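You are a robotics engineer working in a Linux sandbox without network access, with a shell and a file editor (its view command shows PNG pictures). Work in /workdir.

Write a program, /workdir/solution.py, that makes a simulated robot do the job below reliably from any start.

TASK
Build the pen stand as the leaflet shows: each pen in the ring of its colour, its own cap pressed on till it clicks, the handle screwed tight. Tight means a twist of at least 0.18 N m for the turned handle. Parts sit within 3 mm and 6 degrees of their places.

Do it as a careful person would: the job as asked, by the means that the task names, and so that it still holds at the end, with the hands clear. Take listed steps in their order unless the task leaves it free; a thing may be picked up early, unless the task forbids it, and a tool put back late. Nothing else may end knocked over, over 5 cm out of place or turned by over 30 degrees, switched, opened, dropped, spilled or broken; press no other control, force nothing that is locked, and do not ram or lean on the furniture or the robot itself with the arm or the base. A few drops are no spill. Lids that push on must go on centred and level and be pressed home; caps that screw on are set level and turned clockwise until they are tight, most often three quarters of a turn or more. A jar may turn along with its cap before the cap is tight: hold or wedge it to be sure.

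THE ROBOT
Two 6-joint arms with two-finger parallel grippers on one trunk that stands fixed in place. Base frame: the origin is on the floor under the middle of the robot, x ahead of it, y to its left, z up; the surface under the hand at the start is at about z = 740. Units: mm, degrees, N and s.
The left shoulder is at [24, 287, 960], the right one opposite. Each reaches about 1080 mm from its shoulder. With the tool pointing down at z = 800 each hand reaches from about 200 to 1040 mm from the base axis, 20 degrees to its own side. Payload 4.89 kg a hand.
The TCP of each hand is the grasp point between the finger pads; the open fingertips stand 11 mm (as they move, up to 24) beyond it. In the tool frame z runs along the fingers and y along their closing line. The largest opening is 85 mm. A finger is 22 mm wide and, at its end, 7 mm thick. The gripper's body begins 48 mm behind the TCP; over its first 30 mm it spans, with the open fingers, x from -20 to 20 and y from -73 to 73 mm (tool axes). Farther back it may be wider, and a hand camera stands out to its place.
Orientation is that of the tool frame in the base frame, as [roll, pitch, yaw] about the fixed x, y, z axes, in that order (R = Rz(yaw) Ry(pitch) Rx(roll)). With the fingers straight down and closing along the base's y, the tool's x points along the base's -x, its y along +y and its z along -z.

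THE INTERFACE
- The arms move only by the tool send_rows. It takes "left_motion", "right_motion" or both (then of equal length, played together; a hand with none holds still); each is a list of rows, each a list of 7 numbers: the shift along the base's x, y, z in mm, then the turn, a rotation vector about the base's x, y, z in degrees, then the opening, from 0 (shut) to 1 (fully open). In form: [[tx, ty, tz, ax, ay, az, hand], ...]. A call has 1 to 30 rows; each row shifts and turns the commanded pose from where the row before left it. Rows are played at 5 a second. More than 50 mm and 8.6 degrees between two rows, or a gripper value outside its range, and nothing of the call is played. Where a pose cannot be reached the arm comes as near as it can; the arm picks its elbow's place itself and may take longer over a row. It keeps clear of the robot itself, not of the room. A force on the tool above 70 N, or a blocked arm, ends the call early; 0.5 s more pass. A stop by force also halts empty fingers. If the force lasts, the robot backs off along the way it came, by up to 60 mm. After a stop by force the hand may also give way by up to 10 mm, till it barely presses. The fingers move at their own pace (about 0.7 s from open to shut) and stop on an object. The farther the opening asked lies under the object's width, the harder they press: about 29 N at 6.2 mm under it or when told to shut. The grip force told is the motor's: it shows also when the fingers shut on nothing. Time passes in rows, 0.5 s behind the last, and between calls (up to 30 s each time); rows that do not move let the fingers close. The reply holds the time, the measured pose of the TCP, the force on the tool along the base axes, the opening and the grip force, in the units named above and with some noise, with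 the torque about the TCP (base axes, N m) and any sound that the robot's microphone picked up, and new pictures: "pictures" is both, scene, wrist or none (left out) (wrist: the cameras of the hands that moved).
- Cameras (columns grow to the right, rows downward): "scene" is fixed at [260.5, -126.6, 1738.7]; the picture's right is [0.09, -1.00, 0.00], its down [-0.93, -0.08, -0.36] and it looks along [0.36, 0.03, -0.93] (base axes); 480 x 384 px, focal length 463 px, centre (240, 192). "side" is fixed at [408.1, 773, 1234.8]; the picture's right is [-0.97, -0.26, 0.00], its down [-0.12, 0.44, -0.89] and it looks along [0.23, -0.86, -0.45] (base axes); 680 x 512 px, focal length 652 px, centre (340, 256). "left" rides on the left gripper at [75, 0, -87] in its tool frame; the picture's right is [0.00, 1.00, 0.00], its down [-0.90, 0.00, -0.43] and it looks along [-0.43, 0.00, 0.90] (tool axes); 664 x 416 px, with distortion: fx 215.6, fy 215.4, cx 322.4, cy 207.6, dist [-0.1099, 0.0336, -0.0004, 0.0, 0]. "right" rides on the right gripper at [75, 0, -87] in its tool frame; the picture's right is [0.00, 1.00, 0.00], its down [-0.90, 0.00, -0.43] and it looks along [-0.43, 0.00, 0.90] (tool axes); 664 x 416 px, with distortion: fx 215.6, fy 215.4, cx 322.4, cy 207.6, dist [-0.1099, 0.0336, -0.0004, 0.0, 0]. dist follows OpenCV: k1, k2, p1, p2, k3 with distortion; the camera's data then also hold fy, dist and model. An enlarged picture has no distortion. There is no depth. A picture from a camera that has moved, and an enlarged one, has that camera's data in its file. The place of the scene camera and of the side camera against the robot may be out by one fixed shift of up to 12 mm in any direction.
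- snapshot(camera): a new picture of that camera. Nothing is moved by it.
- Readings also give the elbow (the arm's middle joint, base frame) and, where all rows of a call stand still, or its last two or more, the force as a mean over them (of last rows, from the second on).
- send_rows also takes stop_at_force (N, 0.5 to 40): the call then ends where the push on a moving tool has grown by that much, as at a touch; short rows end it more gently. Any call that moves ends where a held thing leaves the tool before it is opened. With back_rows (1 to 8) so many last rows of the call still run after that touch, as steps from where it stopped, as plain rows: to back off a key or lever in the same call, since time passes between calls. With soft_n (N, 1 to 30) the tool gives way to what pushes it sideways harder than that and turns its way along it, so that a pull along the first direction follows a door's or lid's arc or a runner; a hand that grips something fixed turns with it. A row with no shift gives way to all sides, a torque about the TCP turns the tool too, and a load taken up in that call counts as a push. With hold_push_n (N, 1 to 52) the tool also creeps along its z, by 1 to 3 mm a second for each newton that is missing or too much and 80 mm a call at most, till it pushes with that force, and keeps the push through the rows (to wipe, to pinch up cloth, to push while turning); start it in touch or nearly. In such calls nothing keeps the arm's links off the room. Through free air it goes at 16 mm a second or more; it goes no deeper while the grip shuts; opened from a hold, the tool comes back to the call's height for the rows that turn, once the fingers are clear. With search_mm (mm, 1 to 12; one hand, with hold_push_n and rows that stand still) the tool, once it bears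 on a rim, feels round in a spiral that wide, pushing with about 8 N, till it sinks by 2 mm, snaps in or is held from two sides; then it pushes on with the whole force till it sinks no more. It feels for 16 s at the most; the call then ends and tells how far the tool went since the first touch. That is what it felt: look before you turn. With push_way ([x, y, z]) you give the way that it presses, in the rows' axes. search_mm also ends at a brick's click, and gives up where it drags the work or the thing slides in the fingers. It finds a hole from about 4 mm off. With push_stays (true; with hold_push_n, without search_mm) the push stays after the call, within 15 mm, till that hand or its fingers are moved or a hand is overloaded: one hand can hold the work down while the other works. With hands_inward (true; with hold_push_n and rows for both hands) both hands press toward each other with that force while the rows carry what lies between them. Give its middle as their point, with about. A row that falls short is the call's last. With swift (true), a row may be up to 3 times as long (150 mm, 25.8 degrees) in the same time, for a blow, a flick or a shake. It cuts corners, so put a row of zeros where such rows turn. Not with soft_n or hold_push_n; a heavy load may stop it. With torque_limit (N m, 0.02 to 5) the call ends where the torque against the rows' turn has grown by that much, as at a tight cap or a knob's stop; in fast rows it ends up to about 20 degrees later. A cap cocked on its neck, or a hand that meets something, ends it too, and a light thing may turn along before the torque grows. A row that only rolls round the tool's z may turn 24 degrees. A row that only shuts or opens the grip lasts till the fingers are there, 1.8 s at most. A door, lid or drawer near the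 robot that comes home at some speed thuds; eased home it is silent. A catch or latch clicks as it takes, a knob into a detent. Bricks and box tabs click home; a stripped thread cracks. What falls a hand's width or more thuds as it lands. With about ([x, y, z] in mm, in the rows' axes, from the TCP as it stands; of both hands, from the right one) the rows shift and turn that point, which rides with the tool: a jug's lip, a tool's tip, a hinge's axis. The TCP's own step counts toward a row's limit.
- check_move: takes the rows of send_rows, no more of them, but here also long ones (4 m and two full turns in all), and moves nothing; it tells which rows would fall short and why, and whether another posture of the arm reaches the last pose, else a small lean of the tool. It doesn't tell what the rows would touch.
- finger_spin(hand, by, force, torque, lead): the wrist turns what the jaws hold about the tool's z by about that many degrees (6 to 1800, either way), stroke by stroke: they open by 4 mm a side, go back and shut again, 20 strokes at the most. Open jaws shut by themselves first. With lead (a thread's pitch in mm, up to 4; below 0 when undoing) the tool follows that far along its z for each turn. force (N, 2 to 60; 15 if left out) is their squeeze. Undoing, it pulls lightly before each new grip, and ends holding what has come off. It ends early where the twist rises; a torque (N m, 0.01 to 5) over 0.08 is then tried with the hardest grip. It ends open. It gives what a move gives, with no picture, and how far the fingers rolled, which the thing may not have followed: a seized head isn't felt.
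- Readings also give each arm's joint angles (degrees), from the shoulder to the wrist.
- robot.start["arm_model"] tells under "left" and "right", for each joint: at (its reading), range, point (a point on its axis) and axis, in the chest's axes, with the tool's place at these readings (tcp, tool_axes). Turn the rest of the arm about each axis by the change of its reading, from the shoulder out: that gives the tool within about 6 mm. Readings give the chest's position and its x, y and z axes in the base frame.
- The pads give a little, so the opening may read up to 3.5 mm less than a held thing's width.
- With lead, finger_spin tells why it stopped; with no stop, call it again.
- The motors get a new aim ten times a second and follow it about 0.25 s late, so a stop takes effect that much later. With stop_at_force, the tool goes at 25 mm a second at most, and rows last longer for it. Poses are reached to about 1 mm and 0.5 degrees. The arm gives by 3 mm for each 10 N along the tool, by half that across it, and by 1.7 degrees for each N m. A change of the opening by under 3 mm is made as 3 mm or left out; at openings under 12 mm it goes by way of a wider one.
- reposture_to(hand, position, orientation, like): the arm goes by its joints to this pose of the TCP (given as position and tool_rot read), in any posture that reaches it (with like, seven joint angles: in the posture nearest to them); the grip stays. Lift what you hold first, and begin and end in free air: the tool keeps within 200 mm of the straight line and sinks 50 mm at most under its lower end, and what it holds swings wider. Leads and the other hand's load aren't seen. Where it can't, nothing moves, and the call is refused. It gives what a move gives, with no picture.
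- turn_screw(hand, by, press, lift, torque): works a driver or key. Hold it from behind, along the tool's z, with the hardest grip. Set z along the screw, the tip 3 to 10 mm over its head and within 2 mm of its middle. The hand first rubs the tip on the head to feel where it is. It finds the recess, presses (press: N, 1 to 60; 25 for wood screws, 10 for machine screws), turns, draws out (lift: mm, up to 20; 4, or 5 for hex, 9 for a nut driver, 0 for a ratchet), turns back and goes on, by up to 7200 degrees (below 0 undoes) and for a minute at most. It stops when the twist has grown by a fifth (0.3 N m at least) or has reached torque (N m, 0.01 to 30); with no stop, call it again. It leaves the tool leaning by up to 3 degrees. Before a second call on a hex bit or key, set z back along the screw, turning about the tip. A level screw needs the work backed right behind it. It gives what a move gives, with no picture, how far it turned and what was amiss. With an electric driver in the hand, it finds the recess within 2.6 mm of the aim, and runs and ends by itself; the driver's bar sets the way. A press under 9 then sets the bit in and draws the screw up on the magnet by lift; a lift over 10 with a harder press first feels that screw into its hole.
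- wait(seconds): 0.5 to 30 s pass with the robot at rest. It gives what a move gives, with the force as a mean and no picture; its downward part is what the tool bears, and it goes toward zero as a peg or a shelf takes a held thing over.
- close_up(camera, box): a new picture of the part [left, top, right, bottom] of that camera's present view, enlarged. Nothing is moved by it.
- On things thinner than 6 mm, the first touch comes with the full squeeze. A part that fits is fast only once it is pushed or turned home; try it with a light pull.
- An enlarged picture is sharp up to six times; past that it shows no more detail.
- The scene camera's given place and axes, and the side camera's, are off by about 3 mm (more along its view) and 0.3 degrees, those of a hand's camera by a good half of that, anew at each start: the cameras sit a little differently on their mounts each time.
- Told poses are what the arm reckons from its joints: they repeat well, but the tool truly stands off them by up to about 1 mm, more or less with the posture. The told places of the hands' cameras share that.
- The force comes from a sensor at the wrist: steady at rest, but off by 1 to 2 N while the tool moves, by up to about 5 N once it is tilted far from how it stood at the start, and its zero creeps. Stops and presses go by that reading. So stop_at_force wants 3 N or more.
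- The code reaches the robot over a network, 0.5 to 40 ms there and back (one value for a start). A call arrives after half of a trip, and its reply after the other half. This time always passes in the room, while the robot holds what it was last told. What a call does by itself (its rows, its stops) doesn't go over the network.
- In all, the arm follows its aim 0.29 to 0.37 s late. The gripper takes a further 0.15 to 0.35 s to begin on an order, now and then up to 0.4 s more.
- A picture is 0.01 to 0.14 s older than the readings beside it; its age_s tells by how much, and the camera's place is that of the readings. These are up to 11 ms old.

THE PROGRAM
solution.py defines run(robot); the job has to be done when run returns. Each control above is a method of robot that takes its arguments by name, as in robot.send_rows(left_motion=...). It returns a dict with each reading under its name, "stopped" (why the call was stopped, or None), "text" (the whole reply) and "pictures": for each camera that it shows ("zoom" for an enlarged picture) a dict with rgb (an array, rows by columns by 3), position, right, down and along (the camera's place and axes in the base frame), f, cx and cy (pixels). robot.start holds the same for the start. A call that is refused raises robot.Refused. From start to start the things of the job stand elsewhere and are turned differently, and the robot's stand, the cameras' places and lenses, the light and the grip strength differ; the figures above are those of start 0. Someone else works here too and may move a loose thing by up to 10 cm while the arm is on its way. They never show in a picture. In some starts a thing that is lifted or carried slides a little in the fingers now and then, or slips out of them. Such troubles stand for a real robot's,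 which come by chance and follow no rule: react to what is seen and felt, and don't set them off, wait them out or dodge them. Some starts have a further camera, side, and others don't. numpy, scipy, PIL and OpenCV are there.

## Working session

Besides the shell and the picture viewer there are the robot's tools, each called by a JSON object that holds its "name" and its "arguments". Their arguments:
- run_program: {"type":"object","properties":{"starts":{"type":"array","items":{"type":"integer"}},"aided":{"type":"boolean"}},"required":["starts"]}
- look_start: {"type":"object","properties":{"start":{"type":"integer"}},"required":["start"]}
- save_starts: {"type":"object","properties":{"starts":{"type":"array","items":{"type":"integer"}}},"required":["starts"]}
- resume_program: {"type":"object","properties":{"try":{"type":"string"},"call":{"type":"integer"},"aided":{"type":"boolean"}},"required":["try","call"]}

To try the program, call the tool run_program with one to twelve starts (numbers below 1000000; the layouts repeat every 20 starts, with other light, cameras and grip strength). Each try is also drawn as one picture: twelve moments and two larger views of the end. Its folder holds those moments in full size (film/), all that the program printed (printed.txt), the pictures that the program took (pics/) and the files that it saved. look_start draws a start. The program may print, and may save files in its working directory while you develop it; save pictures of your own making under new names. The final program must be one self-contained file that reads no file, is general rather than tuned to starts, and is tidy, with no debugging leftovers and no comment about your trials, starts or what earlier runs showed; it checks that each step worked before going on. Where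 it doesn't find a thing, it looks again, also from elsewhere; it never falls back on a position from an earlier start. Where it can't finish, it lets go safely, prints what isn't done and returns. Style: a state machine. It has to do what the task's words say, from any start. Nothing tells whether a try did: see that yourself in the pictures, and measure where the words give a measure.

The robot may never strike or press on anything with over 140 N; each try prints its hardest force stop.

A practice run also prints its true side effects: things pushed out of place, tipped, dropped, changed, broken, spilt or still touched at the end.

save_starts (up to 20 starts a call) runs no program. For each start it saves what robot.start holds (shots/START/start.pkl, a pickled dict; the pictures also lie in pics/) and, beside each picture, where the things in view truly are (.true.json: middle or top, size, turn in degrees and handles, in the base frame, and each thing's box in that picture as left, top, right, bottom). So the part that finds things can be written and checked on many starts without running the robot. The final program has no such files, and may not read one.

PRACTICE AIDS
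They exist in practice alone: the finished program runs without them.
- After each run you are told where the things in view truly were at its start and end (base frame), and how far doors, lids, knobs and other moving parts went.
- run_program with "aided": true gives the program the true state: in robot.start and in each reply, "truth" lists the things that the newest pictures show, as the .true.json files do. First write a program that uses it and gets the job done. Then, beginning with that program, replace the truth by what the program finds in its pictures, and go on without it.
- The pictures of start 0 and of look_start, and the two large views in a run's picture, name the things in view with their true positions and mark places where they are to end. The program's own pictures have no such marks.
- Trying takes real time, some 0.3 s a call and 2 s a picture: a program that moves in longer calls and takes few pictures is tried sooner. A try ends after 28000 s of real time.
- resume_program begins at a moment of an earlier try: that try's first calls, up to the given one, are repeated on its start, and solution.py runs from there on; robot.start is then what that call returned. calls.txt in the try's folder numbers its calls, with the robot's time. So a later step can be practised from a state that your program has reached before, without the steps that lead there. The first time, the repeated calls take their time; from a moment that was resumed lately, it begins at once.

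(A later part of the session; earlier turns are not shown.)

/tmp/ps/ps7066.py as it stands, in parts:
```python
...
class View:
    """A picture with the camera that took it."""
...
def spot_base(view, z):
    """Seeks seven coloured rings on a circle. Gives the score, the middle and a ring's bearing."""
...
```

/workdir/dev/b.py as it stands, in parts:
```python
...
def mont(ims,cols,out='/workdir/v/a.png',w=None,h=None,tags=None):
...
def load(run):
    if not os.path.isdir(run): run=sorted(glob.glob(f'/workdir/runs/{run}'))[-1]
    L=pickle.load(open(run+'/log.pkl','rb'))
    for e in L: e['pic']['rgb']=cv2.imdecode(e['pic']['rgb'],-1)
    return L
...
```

```bash
cd /workdir; cat runs/028_start34/printed.txt | head -60; python dev/odd.py '028_start34' | grep -v study | head -40; cat dev/run.py
```

```text
calibrate: the rings of the base cannot be made out
pick: the fingers met something on their way to the red cap
pick: the fingers met something on their way to the red cap
the sleeve is in its place
the disc is in its place
the red pen is in its place
the orange pen is in its place
insert: the left arm was stopped: injected drop
the yellow pen is in its place
the green pen is in its place
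insert: the left arm was stopped: injected drop
the blue pen is in its place
insert: the left arm was stopped: injected drop
the pink pen is in its place
the purple pen is in its place
the orange cap is in its place
the yellow cap is in its place
the green cap is in its place
the blue cap is in its place
the purple cap is in its place
the pink cap is in its place
the red cap is in its place
hand_over: the right arm was stopped: injected drop
the handle is in its place
the pen stand is built
== 028_start34
calibrate None #3 | TROUBLE the rings of the base cannot be made out
pick red cap SHIFT #70 | shift [-2.1,0.4,0.0] cost 1.1 open 29.2 tilt 1
   .. | feel 10.8
   .. | TROUBLE the fingers met something on their way to the red cap
pick red cap SHIFT #104 | shift [-0.0,-0.1,-0.0] cost 5.6 open 29.2 tilt 9
   .. | feel 13.9
   .. | TROUBLE the fingers met something on their way to the red cap
pick disc #159 | shift None cost 0.0 open 39.3 tilt 0
pick yellow cap SHIFT #220 | shift [1.2,3.1,0.0] cost 2.2 open 29.2 tilt 2
insert yellow pen #262 | HEARD  thud
   .. | DROP yellow pen [-38.7,214.1,176.2]
   .. | TROUBLE the left arm was stopped: injected drop
insert blue pen #342 | DROP blue pen [-5.1,114.0,128.9]
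   .. | TROUBLE the left arm was stopped: injected drop
insert purple pen #399 | HEARD  thud
   .. | DROP purple pen [11.6,48.6,111.9]
   .. | TROUBLE the left arm was stopped: injected drop
hand_over handle #747 | DROP handle [-133.8,-49.3,41.2]
   .. | TROUBLE the right arm was stopped: injected drop
"""dev: runs the job with logging"""
from b import *
import b,time,traceback
from wrap import Spy
Shape.__reduce__=lambda s:s.name.upper()
Shape.__module__='b'
def go(robot,resume=None,stop=None,drops=None,seed=0):
    s=Spy(robot); log=s.log
    if resume:
        j,name=pickle.load(open(resume,'rb')); j.rig.robot=s; j.rig.readings.update({k:v for k,v in robot.start.items() if k!='pictures'}); first=getattr(j,name); s.n=int(os.path.basename(resume).split('_')[0])
        for a in j.rig.arms:
            if a.lens and isinstance(a.lens['rgb'],tuple): a.lens['rgb']=np.zeros(a.lens['rgb'],np.uint8)
    else: j=Job(s); first=j.find_base
    f=lambda v:str(np.round(np.asarray(v,float),1).tolist()).replace(' ','')
    def truth(p):
        for t in s.truth.values():
            q=true_part(t) if any(k in t['name'] for k in('pen','disc','sleeve')) else None
            if q is not None and str(q)==str(p): return q,t
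        return None,None
    def err(p):
        q,t=truth(p)
        if q is None or p.centre is None: return ''
        a=angle(p.axis,q.axis); a=min(a,180-a) if p.shape is SLEEVE else a
        m=' mark %.1f'%wrap(bearing(p.mark)-t['yaw']-270,RING_STEP) if p.mark is not None else ''
        return f'err {f(p.centre-q.centre)} {a:.0f}deg'+m
    def patch(cls,name,after):
        fn=getattr(cls,name)
        def g(self,*a,**k):
            r=fn(self,*a,**k); after(self,r,*a,**k); return r
        setattr(cls,name,g)
    hol=lambda p,v:' hollow '+f([-9 if h is None else h*10 for h in (p.hollowness(v,1),p.hollowness(v,-1))]) if p.shape is CAP else ''
    patch(Scene,'update',lambda sc,r,v:(log('  update missing',*r,'|',*[f'{p}:{err(p)}' for p in sc.loose() if p.centre is not None and truth(p)[0] is not None and length(p.centre-truth(p)[0].centre)>5]),
        pickle.dump(dict(eyes={a.name:vars(a.eye) for a in j.rig.arms},base=vars(sc.base),names=sc.ring_names),open('state.pkl','wb')) if not os.path.exists('state.pkl') else 0))
    patch(Scene,'study',lambda sc,r,p,v:r or log('  study',r,len(v),err(p),hol(p,v)))
    patch(Part,'orient',lambda p,r,v:log('  study',r,len(v),err(p),hol(p,v)))
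    patch(Part,'hole_mark',lambda p,r,v:s.tag.startswith('turn_disc') and log('  mark %.1f clar %.1f'%(wrap(bearing(r[0])-j.scene.base.phase,RING_STEP),r[1])))
    patch(Scene,'shift_of',lambda sc,r,p,v:log('  shift',None if r is None else f(r),'cost %.1f open %.1f'%(j.grasp.cost,j.grasp.opening),'tilt %.0f'%angle(j.grasp.pose[1][:,2],-UP)))
    patch(Scene,'track_base',lambda sc,r,v,c:r or log('  base not tracked'))
    patch(Scene,'seek_base',lambda sc,r,v:r and log('  base moved',f(sc.base.centre),'%.1f'%sc.base.phase))
    def inpl(sc,r,p,v,*a):
        if a and not r: return
        if p.shape is DISC: m=p.hole_mark(v); log('  mark %.1f clar %.1f'%(wrap(bearing(m[0])-sc.base.phase,RING_STEP),m[1]))
        if not r or a or p.shape in(DISC,HANDLE): log('  in_place',r,p,err(sc.home(p)))
    patch(Scene,'in_place',inpl)
    ml=Job.measure_load
    def measure(self,v):
        a=self.arm; b4=a.load; e0=err(a.held()); r=ml(self,v)
        log('  load',a.load is not b4,'q%.2f'%a.load.quality(),'d',f(a.load.centre-b4.centre),'%.0fdeg'%angle(a.load.axis,b4.axis),'before',e0,'after',err(a.held()),hol(a.held(),v) if a.load.axis[2]<.8 else ''); return r
    Job.measure_load=measure
    def felt(rig,r,arm,pose,*a,**k):
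        d=arm.place-pose[0]
        if r or length(d)>1.5: log('  feel',r,f(d),'F',f(arm.read('force')))
    patch(Rig,'feel',felt)
    def called(rig,r,control,**k):
        t=r.get('text','')
        if 'heard' in t: log('  HEARD',t[t.index('heard')+6:].split('\n')[0][:60])
        if 'out of reach' in t: log('  REACH',t[t.index('out of reach'):].split('\n')[0][:160])
        if r.get('stopped') and k.get('stop_at_force',10)==10: log('  STOP',control,str(r['stopped'])[:160])
        if control=='finger_spin': log('  spin',r.get('fingers rolled'),r.get('strokes'),f(j.arm.place-j.scene.base.centre))
    patch(Rig,'call',called)
    if drops:
        rng=np.random.default_rng([seed,int(abs(robot.start['left_position'][0]*100)),int(robot.start['pictures']['scene']['rgb'].sum()%100003) if 'scene' in robot.start['pictures'] else 0])
        todo={str(n):rng.uniform(*r) for n,r,p in drops if rng.random()<p}; log('drops',{k:round(v) for k,v in todo.items()}); play=Rig.play
        Job.TRIES_IN_ALL=60
        def dropping(rig,arm,rows,**o):
            k=str(j.part)
            if arm.load is not None and k in todo and o.get('stop_at_force',10)==10 and 'hold_push_n' not in o and not j.shifting:
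                d=np.cumsum([length(r[:3]) for r in rows])
                if d[-1]>todo[k]:
                    i=int(np.argmax(d>todo.pop(k))); w=(arm.width+14)/85
                    r=play(rig,arm,[list(x) for x in rows[:max(i-1,0)]]+[list(x[:6])+[w] for x in (rows+arm.still(3))[max(i-1,0):i+2]])
                    log('  DROP',k,f(arm.held().centre-j.scene.base.centre))
                    r=play(rig,arm,arm.still(2)); return dict(r,stopped='injected drop')
                todo[k]-=d[-1]
            return play(rig,arm,rows,**o)
        Rig.play=dropping
    os.makedirs('states',exist_ok=True)
    class Stop(Exception): pass
    for name in 'find_base calibrate survey choose inspect plan nudge pick set_aside hand_over insert turn_disc press screw release verify final_check recover give_up'.split():
        def make(name,fn):
            def state(self):
                s.tag=name+' '+str(self.part)
                r=self.rig.robot; self.rig.robot=None; lens=[a.lens for a in self.rig.arms]; self.rig.readings.pop('pictures',None)
                for a in self.rig.arms:
                    if a.lens: a.lens=dict(a.lens,rgb=np.shape(a.lens['rgb']))
                if name in('survey','choose','pick','hand_over','insert','verify','final_check','recover','screw'):
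                    import zlib; pickle.dump((self,name),open(f'states/{s.n}_{name}.pkl','wb'))
                self.rig.robot=r
                for a,l in zip(self.rig.arms,lens): a.lens=l
                if name not in("choose","release","plan"): log(f"{name} {self.part if name!='survey' else ''}{' SHIFT' if self.shifting else ''} #{s.n} t{self.rig.readings['t']:.0f} r{time.time()-s.t0:.0f}")
                if stop and stop(self,name): raise Stop
                try: return fn(self)
                except Trouble as e: log('  TROUBLE',e); raise
            state.__name__=name; return state
        setattr(Job,name,make(name,getattr(Job,name)))
    j.find_base0=None
    try:
        if resume: j.find_base=getattr(j,first.__name__)
        j.run()
    except Stop: pass
    except Exception: log(traceback.format_exc()); raise
    finally: s.save()

def some(pen=.4,cap=.35,other=.5,far=0):
    return [('sleeve',(far*400,500),other),('disc',(far*450,550),other),('handle',(far*600,750),other)]+[(c+' pen',(far*300,380),pen) for c in COLOURS]+[(c+' cap',(far*600,700),cap) for c in COLOURS]
```

```bash
cd /workdir/dev; cat > t30.py <<'E'
from b import *
L=load('028_start34')
for e in L[:16]: print(e['n'],e['tag'],e['cam'],e['pic']['rgb'].shape,np.round(e['pic']['position']))
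ims=[e['pic']['rgb'] for e in L[:12]]
mont(ims,3,w=560,h=350,tags=[str(e['n'])+e['cam'] for e in L[:12]])
for e in L[:3]:
    print(e['cam'],spot_base(View(e['pic'],Eye()),776))
print([ (t['name'],t['centre']) for t in L[-1]['truth'].values()])
E
python t30.py; head -30 ../runs/028_start34/dev.txt; cat wrap.py
```

```text
1 find_base None scene (384, 480, 3) [ 474.  251. 1776.]
2 find_base None left (416, 664, 3) [ 450.  312. 1106.]
3 find_base None right (416, 664, 3) [ 468. -138. 1133.]
6 calibrate None left (415, 664, 3) [ 695.  159. 1024.]
8 calibrate None left (415, 664, 3) [527.  86. 986.]
10 calibrate None left (415, 664, 3) [ 696.   12. 1114.]
12 calibrate None left (415, 664, 3) [ 695.   12. 1024.]
14 calibrate None left (415, 664, 3) [ 633.  -27. 1018.]
16 calibrate None left (415, 664, 3) [ 633.  200. 1019.]
17 find_base None scene (384, 480, 3) [ 474.  251. 1776.]
18 find_base None left (416, 664, 3) [ 633.  200. 1018.]
19 find_base None right (416, 664, 3) [ 623. -231. 1071.]
22 calibrate None left (415, 664, 3) [ 685.  154. 1024.]
24 calibrate None left (415, 664, 3) [517.  80. 987.]
26 calibrate None left (415, 664, 3) [ 685.    7. 1114.]
28 calibrate None left (415, 664, 3) [ 686.    5. 1024.]
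scene (0.7284870743751526, array([708.,  86., 776.]), 26.0)
left (0.6112608313560486, array([698.,  78., 776.]), 26.0)
right (0.7166200876235962, array([698.,  76., 776.]), 24.0)
[('wooden sleeve', [700.0, 80.0, 795.0]), ('clear guide disc', [700.0, 79.0, 825.0]), ('red paint pen', [650.0, 78.0, 824.0]), ('orange paint pen', [669.0, 40.0, 824.0]), ('yellow paint pen', [712.0, 31.0, 824.0]), ('green paint pen', [745.0, 59.0, 824.0]), ('blue paint pen', [744.0, 102.0, 824.0]), ('purple paint pen', [710.0, 129.0, 824.0]), ('pink paint pen', [667.0, 118.0, 824.0]), ('red pen cap', [650.0, 78.0, 872.0]), ('orange pen cap', [669.0, 40.0, 872.0]), ('yellow pen cap', [712.0, 31.0, 872.0]), ('green pen cap', [745.0, 59.0, 872.0]), ('blue pen cap', [744.0, 102.0, 872.0]), ('purple pen cap', [710.0, 129.0, 872.0]), ('pink pen cap', [667.0, 118.0, 872.0])]
drops {'handle': 358, 'yellow pen': 157, 'blue pen': 101, 'purple pen': 222}
find_base None #0 t0 r0
calibrate None #3 t0 r3
  TROUBLE the rings of the base cannot be made out
recover None #16 t20 r16
find_base None #16 t20 r16
calibrate None #19 t20 r19
survey  #43 t60 r43
  update missing |
inspect red cap SHIFT #66 t89 r97
  study True 2 err [1.3,-0.0,0.2] 1deg  hollow [-9.0,-0.5]
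pick red cap SHIFT #70 t110 r107
  shift [-2.1,0.4,0.0] cost 1.1 open 29.2 tilt 1
  feel True [1.1,0.3,10.8] F [-0.5,0.5,-0.3]
  TROUBLE the fingers met something on their way to the red cap
recover red cap SHIFT #75 t126 r114
survey  SHIFT #78 t135 r119
  update missing |
inspect red cap SHIFT #100 t163 r159
  study True 2 err [1.2,-0.1,0.2] 1deg  hollow [-9.0,-0.3]
pick red cap SHIFT #104 t182 r170
  shift [-0.0,-0.1,-0.0] cost 5.6 open 29.2 tilt 9
  feel True [2.7,-0.5,13.9] F [0.6,0.0,1.1]
  TROUBLE the fingers met something on their way to the red cap
recover red cap SHIFT #108 t193 r176
survey  SHIFT #111 t198 r180
  update missing |
inspect sleeve #133 t225 r235
  study True 2 err [0.7,-0.4,-0.4] 0deg 
pick sleeve #137 t257 r247
"""dev: records pictures and calls"""
import pickle,time,json
class Spy:
    def __init__(s,robot):
        s.r=robot; s.start=robot.start; s.Refused=robot.Refused; s.pics=[]; s.n=0; s.f=open('dev.txt','w'); s.tr=open('trace.txt','w'); s.tag=''; s.truth={}; s.state={}; s.t0=time.time()
        s._take(robot.start)
    def log(s,*a): print(*a,file=s.f,flush=True)
    def _take(s,r):
        for t in r.get('truth') or []: s.truth[t['name']]=t
        s.state.update({k:v for k,v in r.items() if k not in('pictures','text','truth')})
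    def __getattr__(s,name):
        fn=getattr(s.r,name)
        def call(**k):
            r=fn(**k); s.n+=1; s._take(r)
            if name not in('snapshot','close_up'):
                import numpy as np
                f=lambda v:str(np.round(np.asarray(v,float),1).tolist()).replace(' ','')
                h='left' if 'left_motion' in k else 'right' if 'right_motion' in k else k.get('hand','left'); m=k.get(h+'_motion')
                t=r.get('text','')
                print(s.n,'t%.1f'%r['t'],name[:4],h[0],*([len(m),f(np.sum(m,0)[:3]),'o%.1f'%(m[-1][6]*85)] if m else []),{a:b for a,b in k.items() if 'motion' not in a and a!='hand'} or '','->',f(r[h+'_position']),'F',f(r[h+'_force']),'w',r[h+'_grip_width'],str(r.get('stopped') or '')[:70],t[t.index('heard'):].split('\n')[0] if 'heard' in t else '',file=s.tr,flush=True)
            for c,p in (r.get('pictures') or {}).items():
                import cv2
                q=dict(p); q['rgb']=cv2.imencode('.png',p['rgb'],[cv2.IMWRITE_PNG_COMPRESSION,1])[1]
                s.pics.append(dict(n=s.n,cam=k.get('camera',c),pic=q,tag=s.tag,truth=dict(s.truth),state=dict(s.state)))
            return r
        return call
    def save(s): pickle.dump(s.pics,open('log.pkl','wb'))
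```

View /workdir/v/a.png

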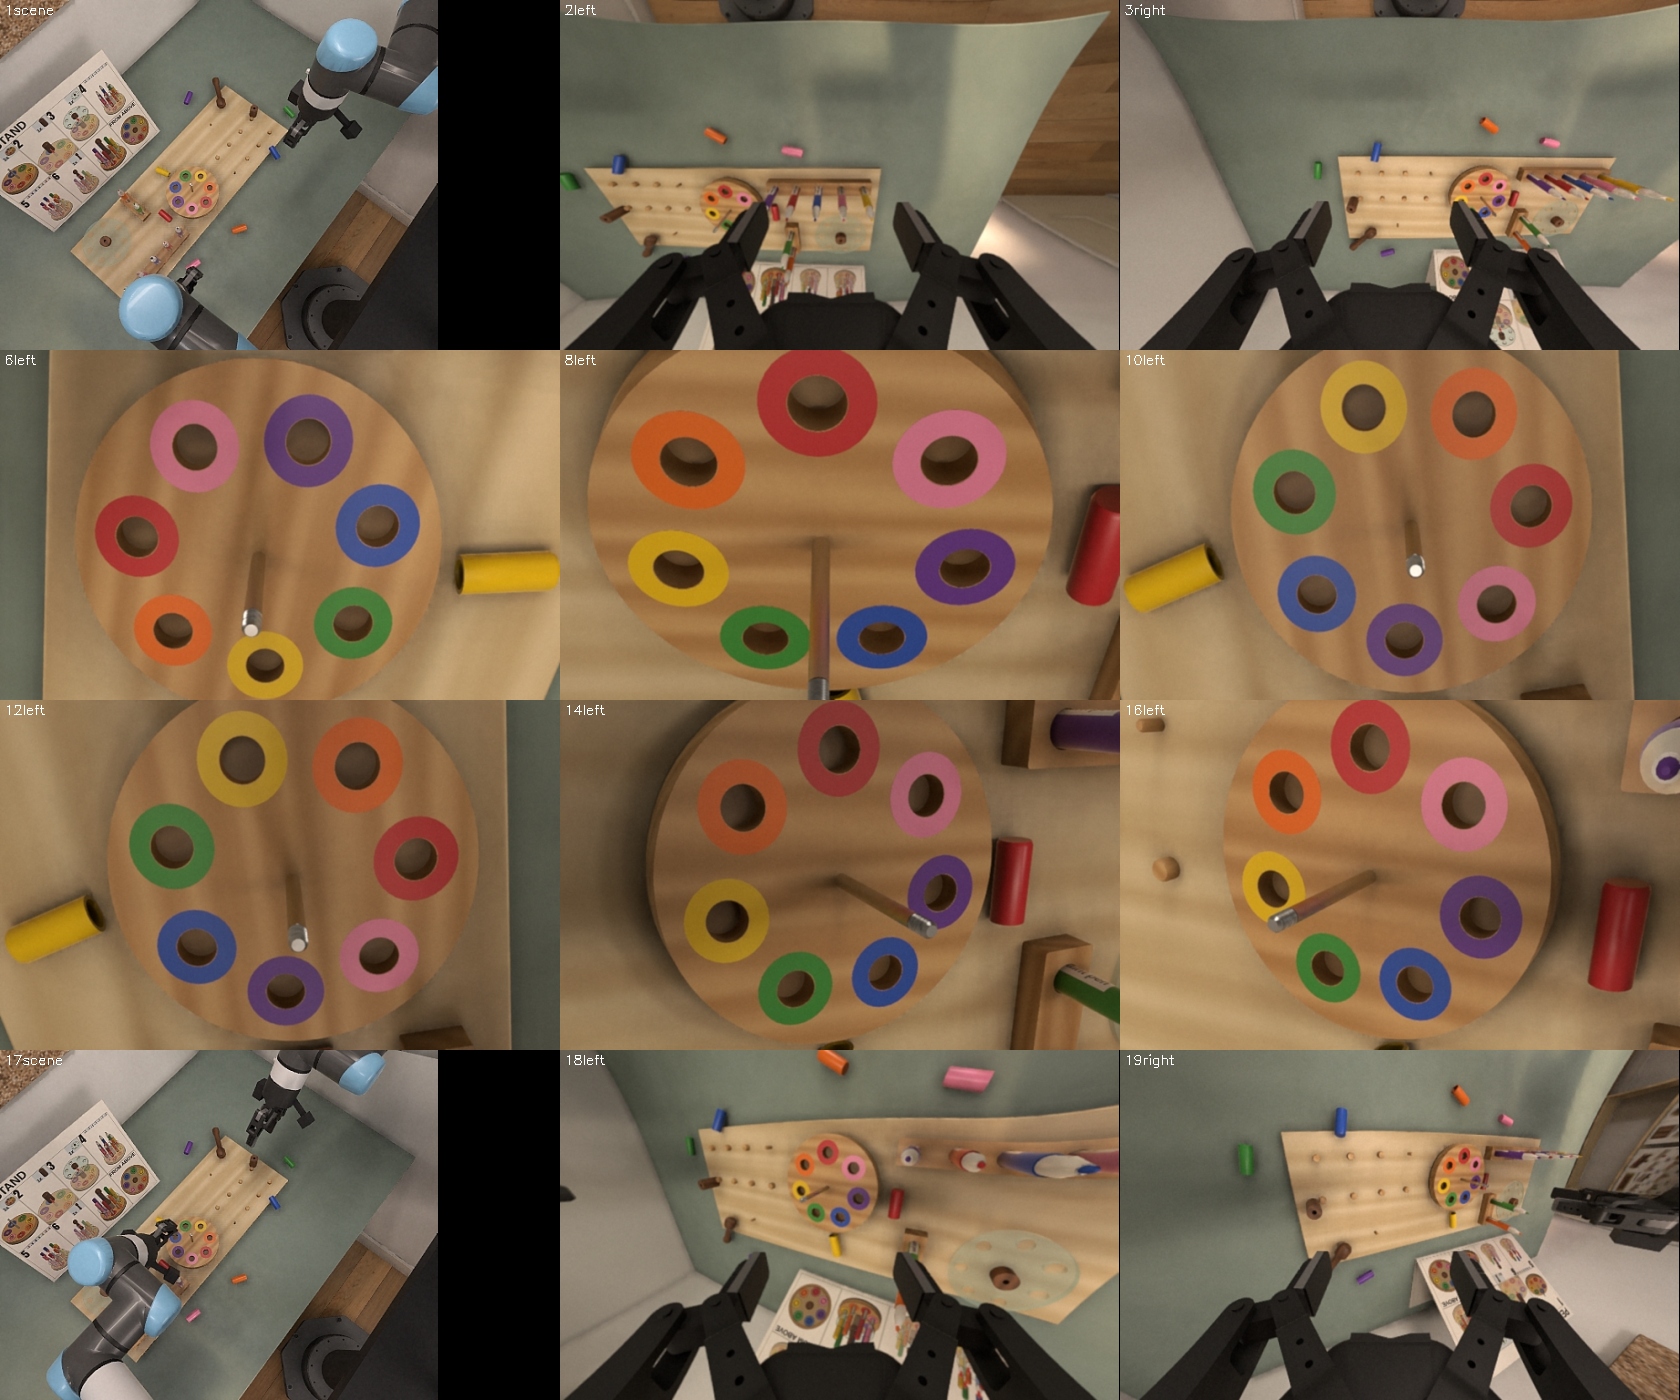

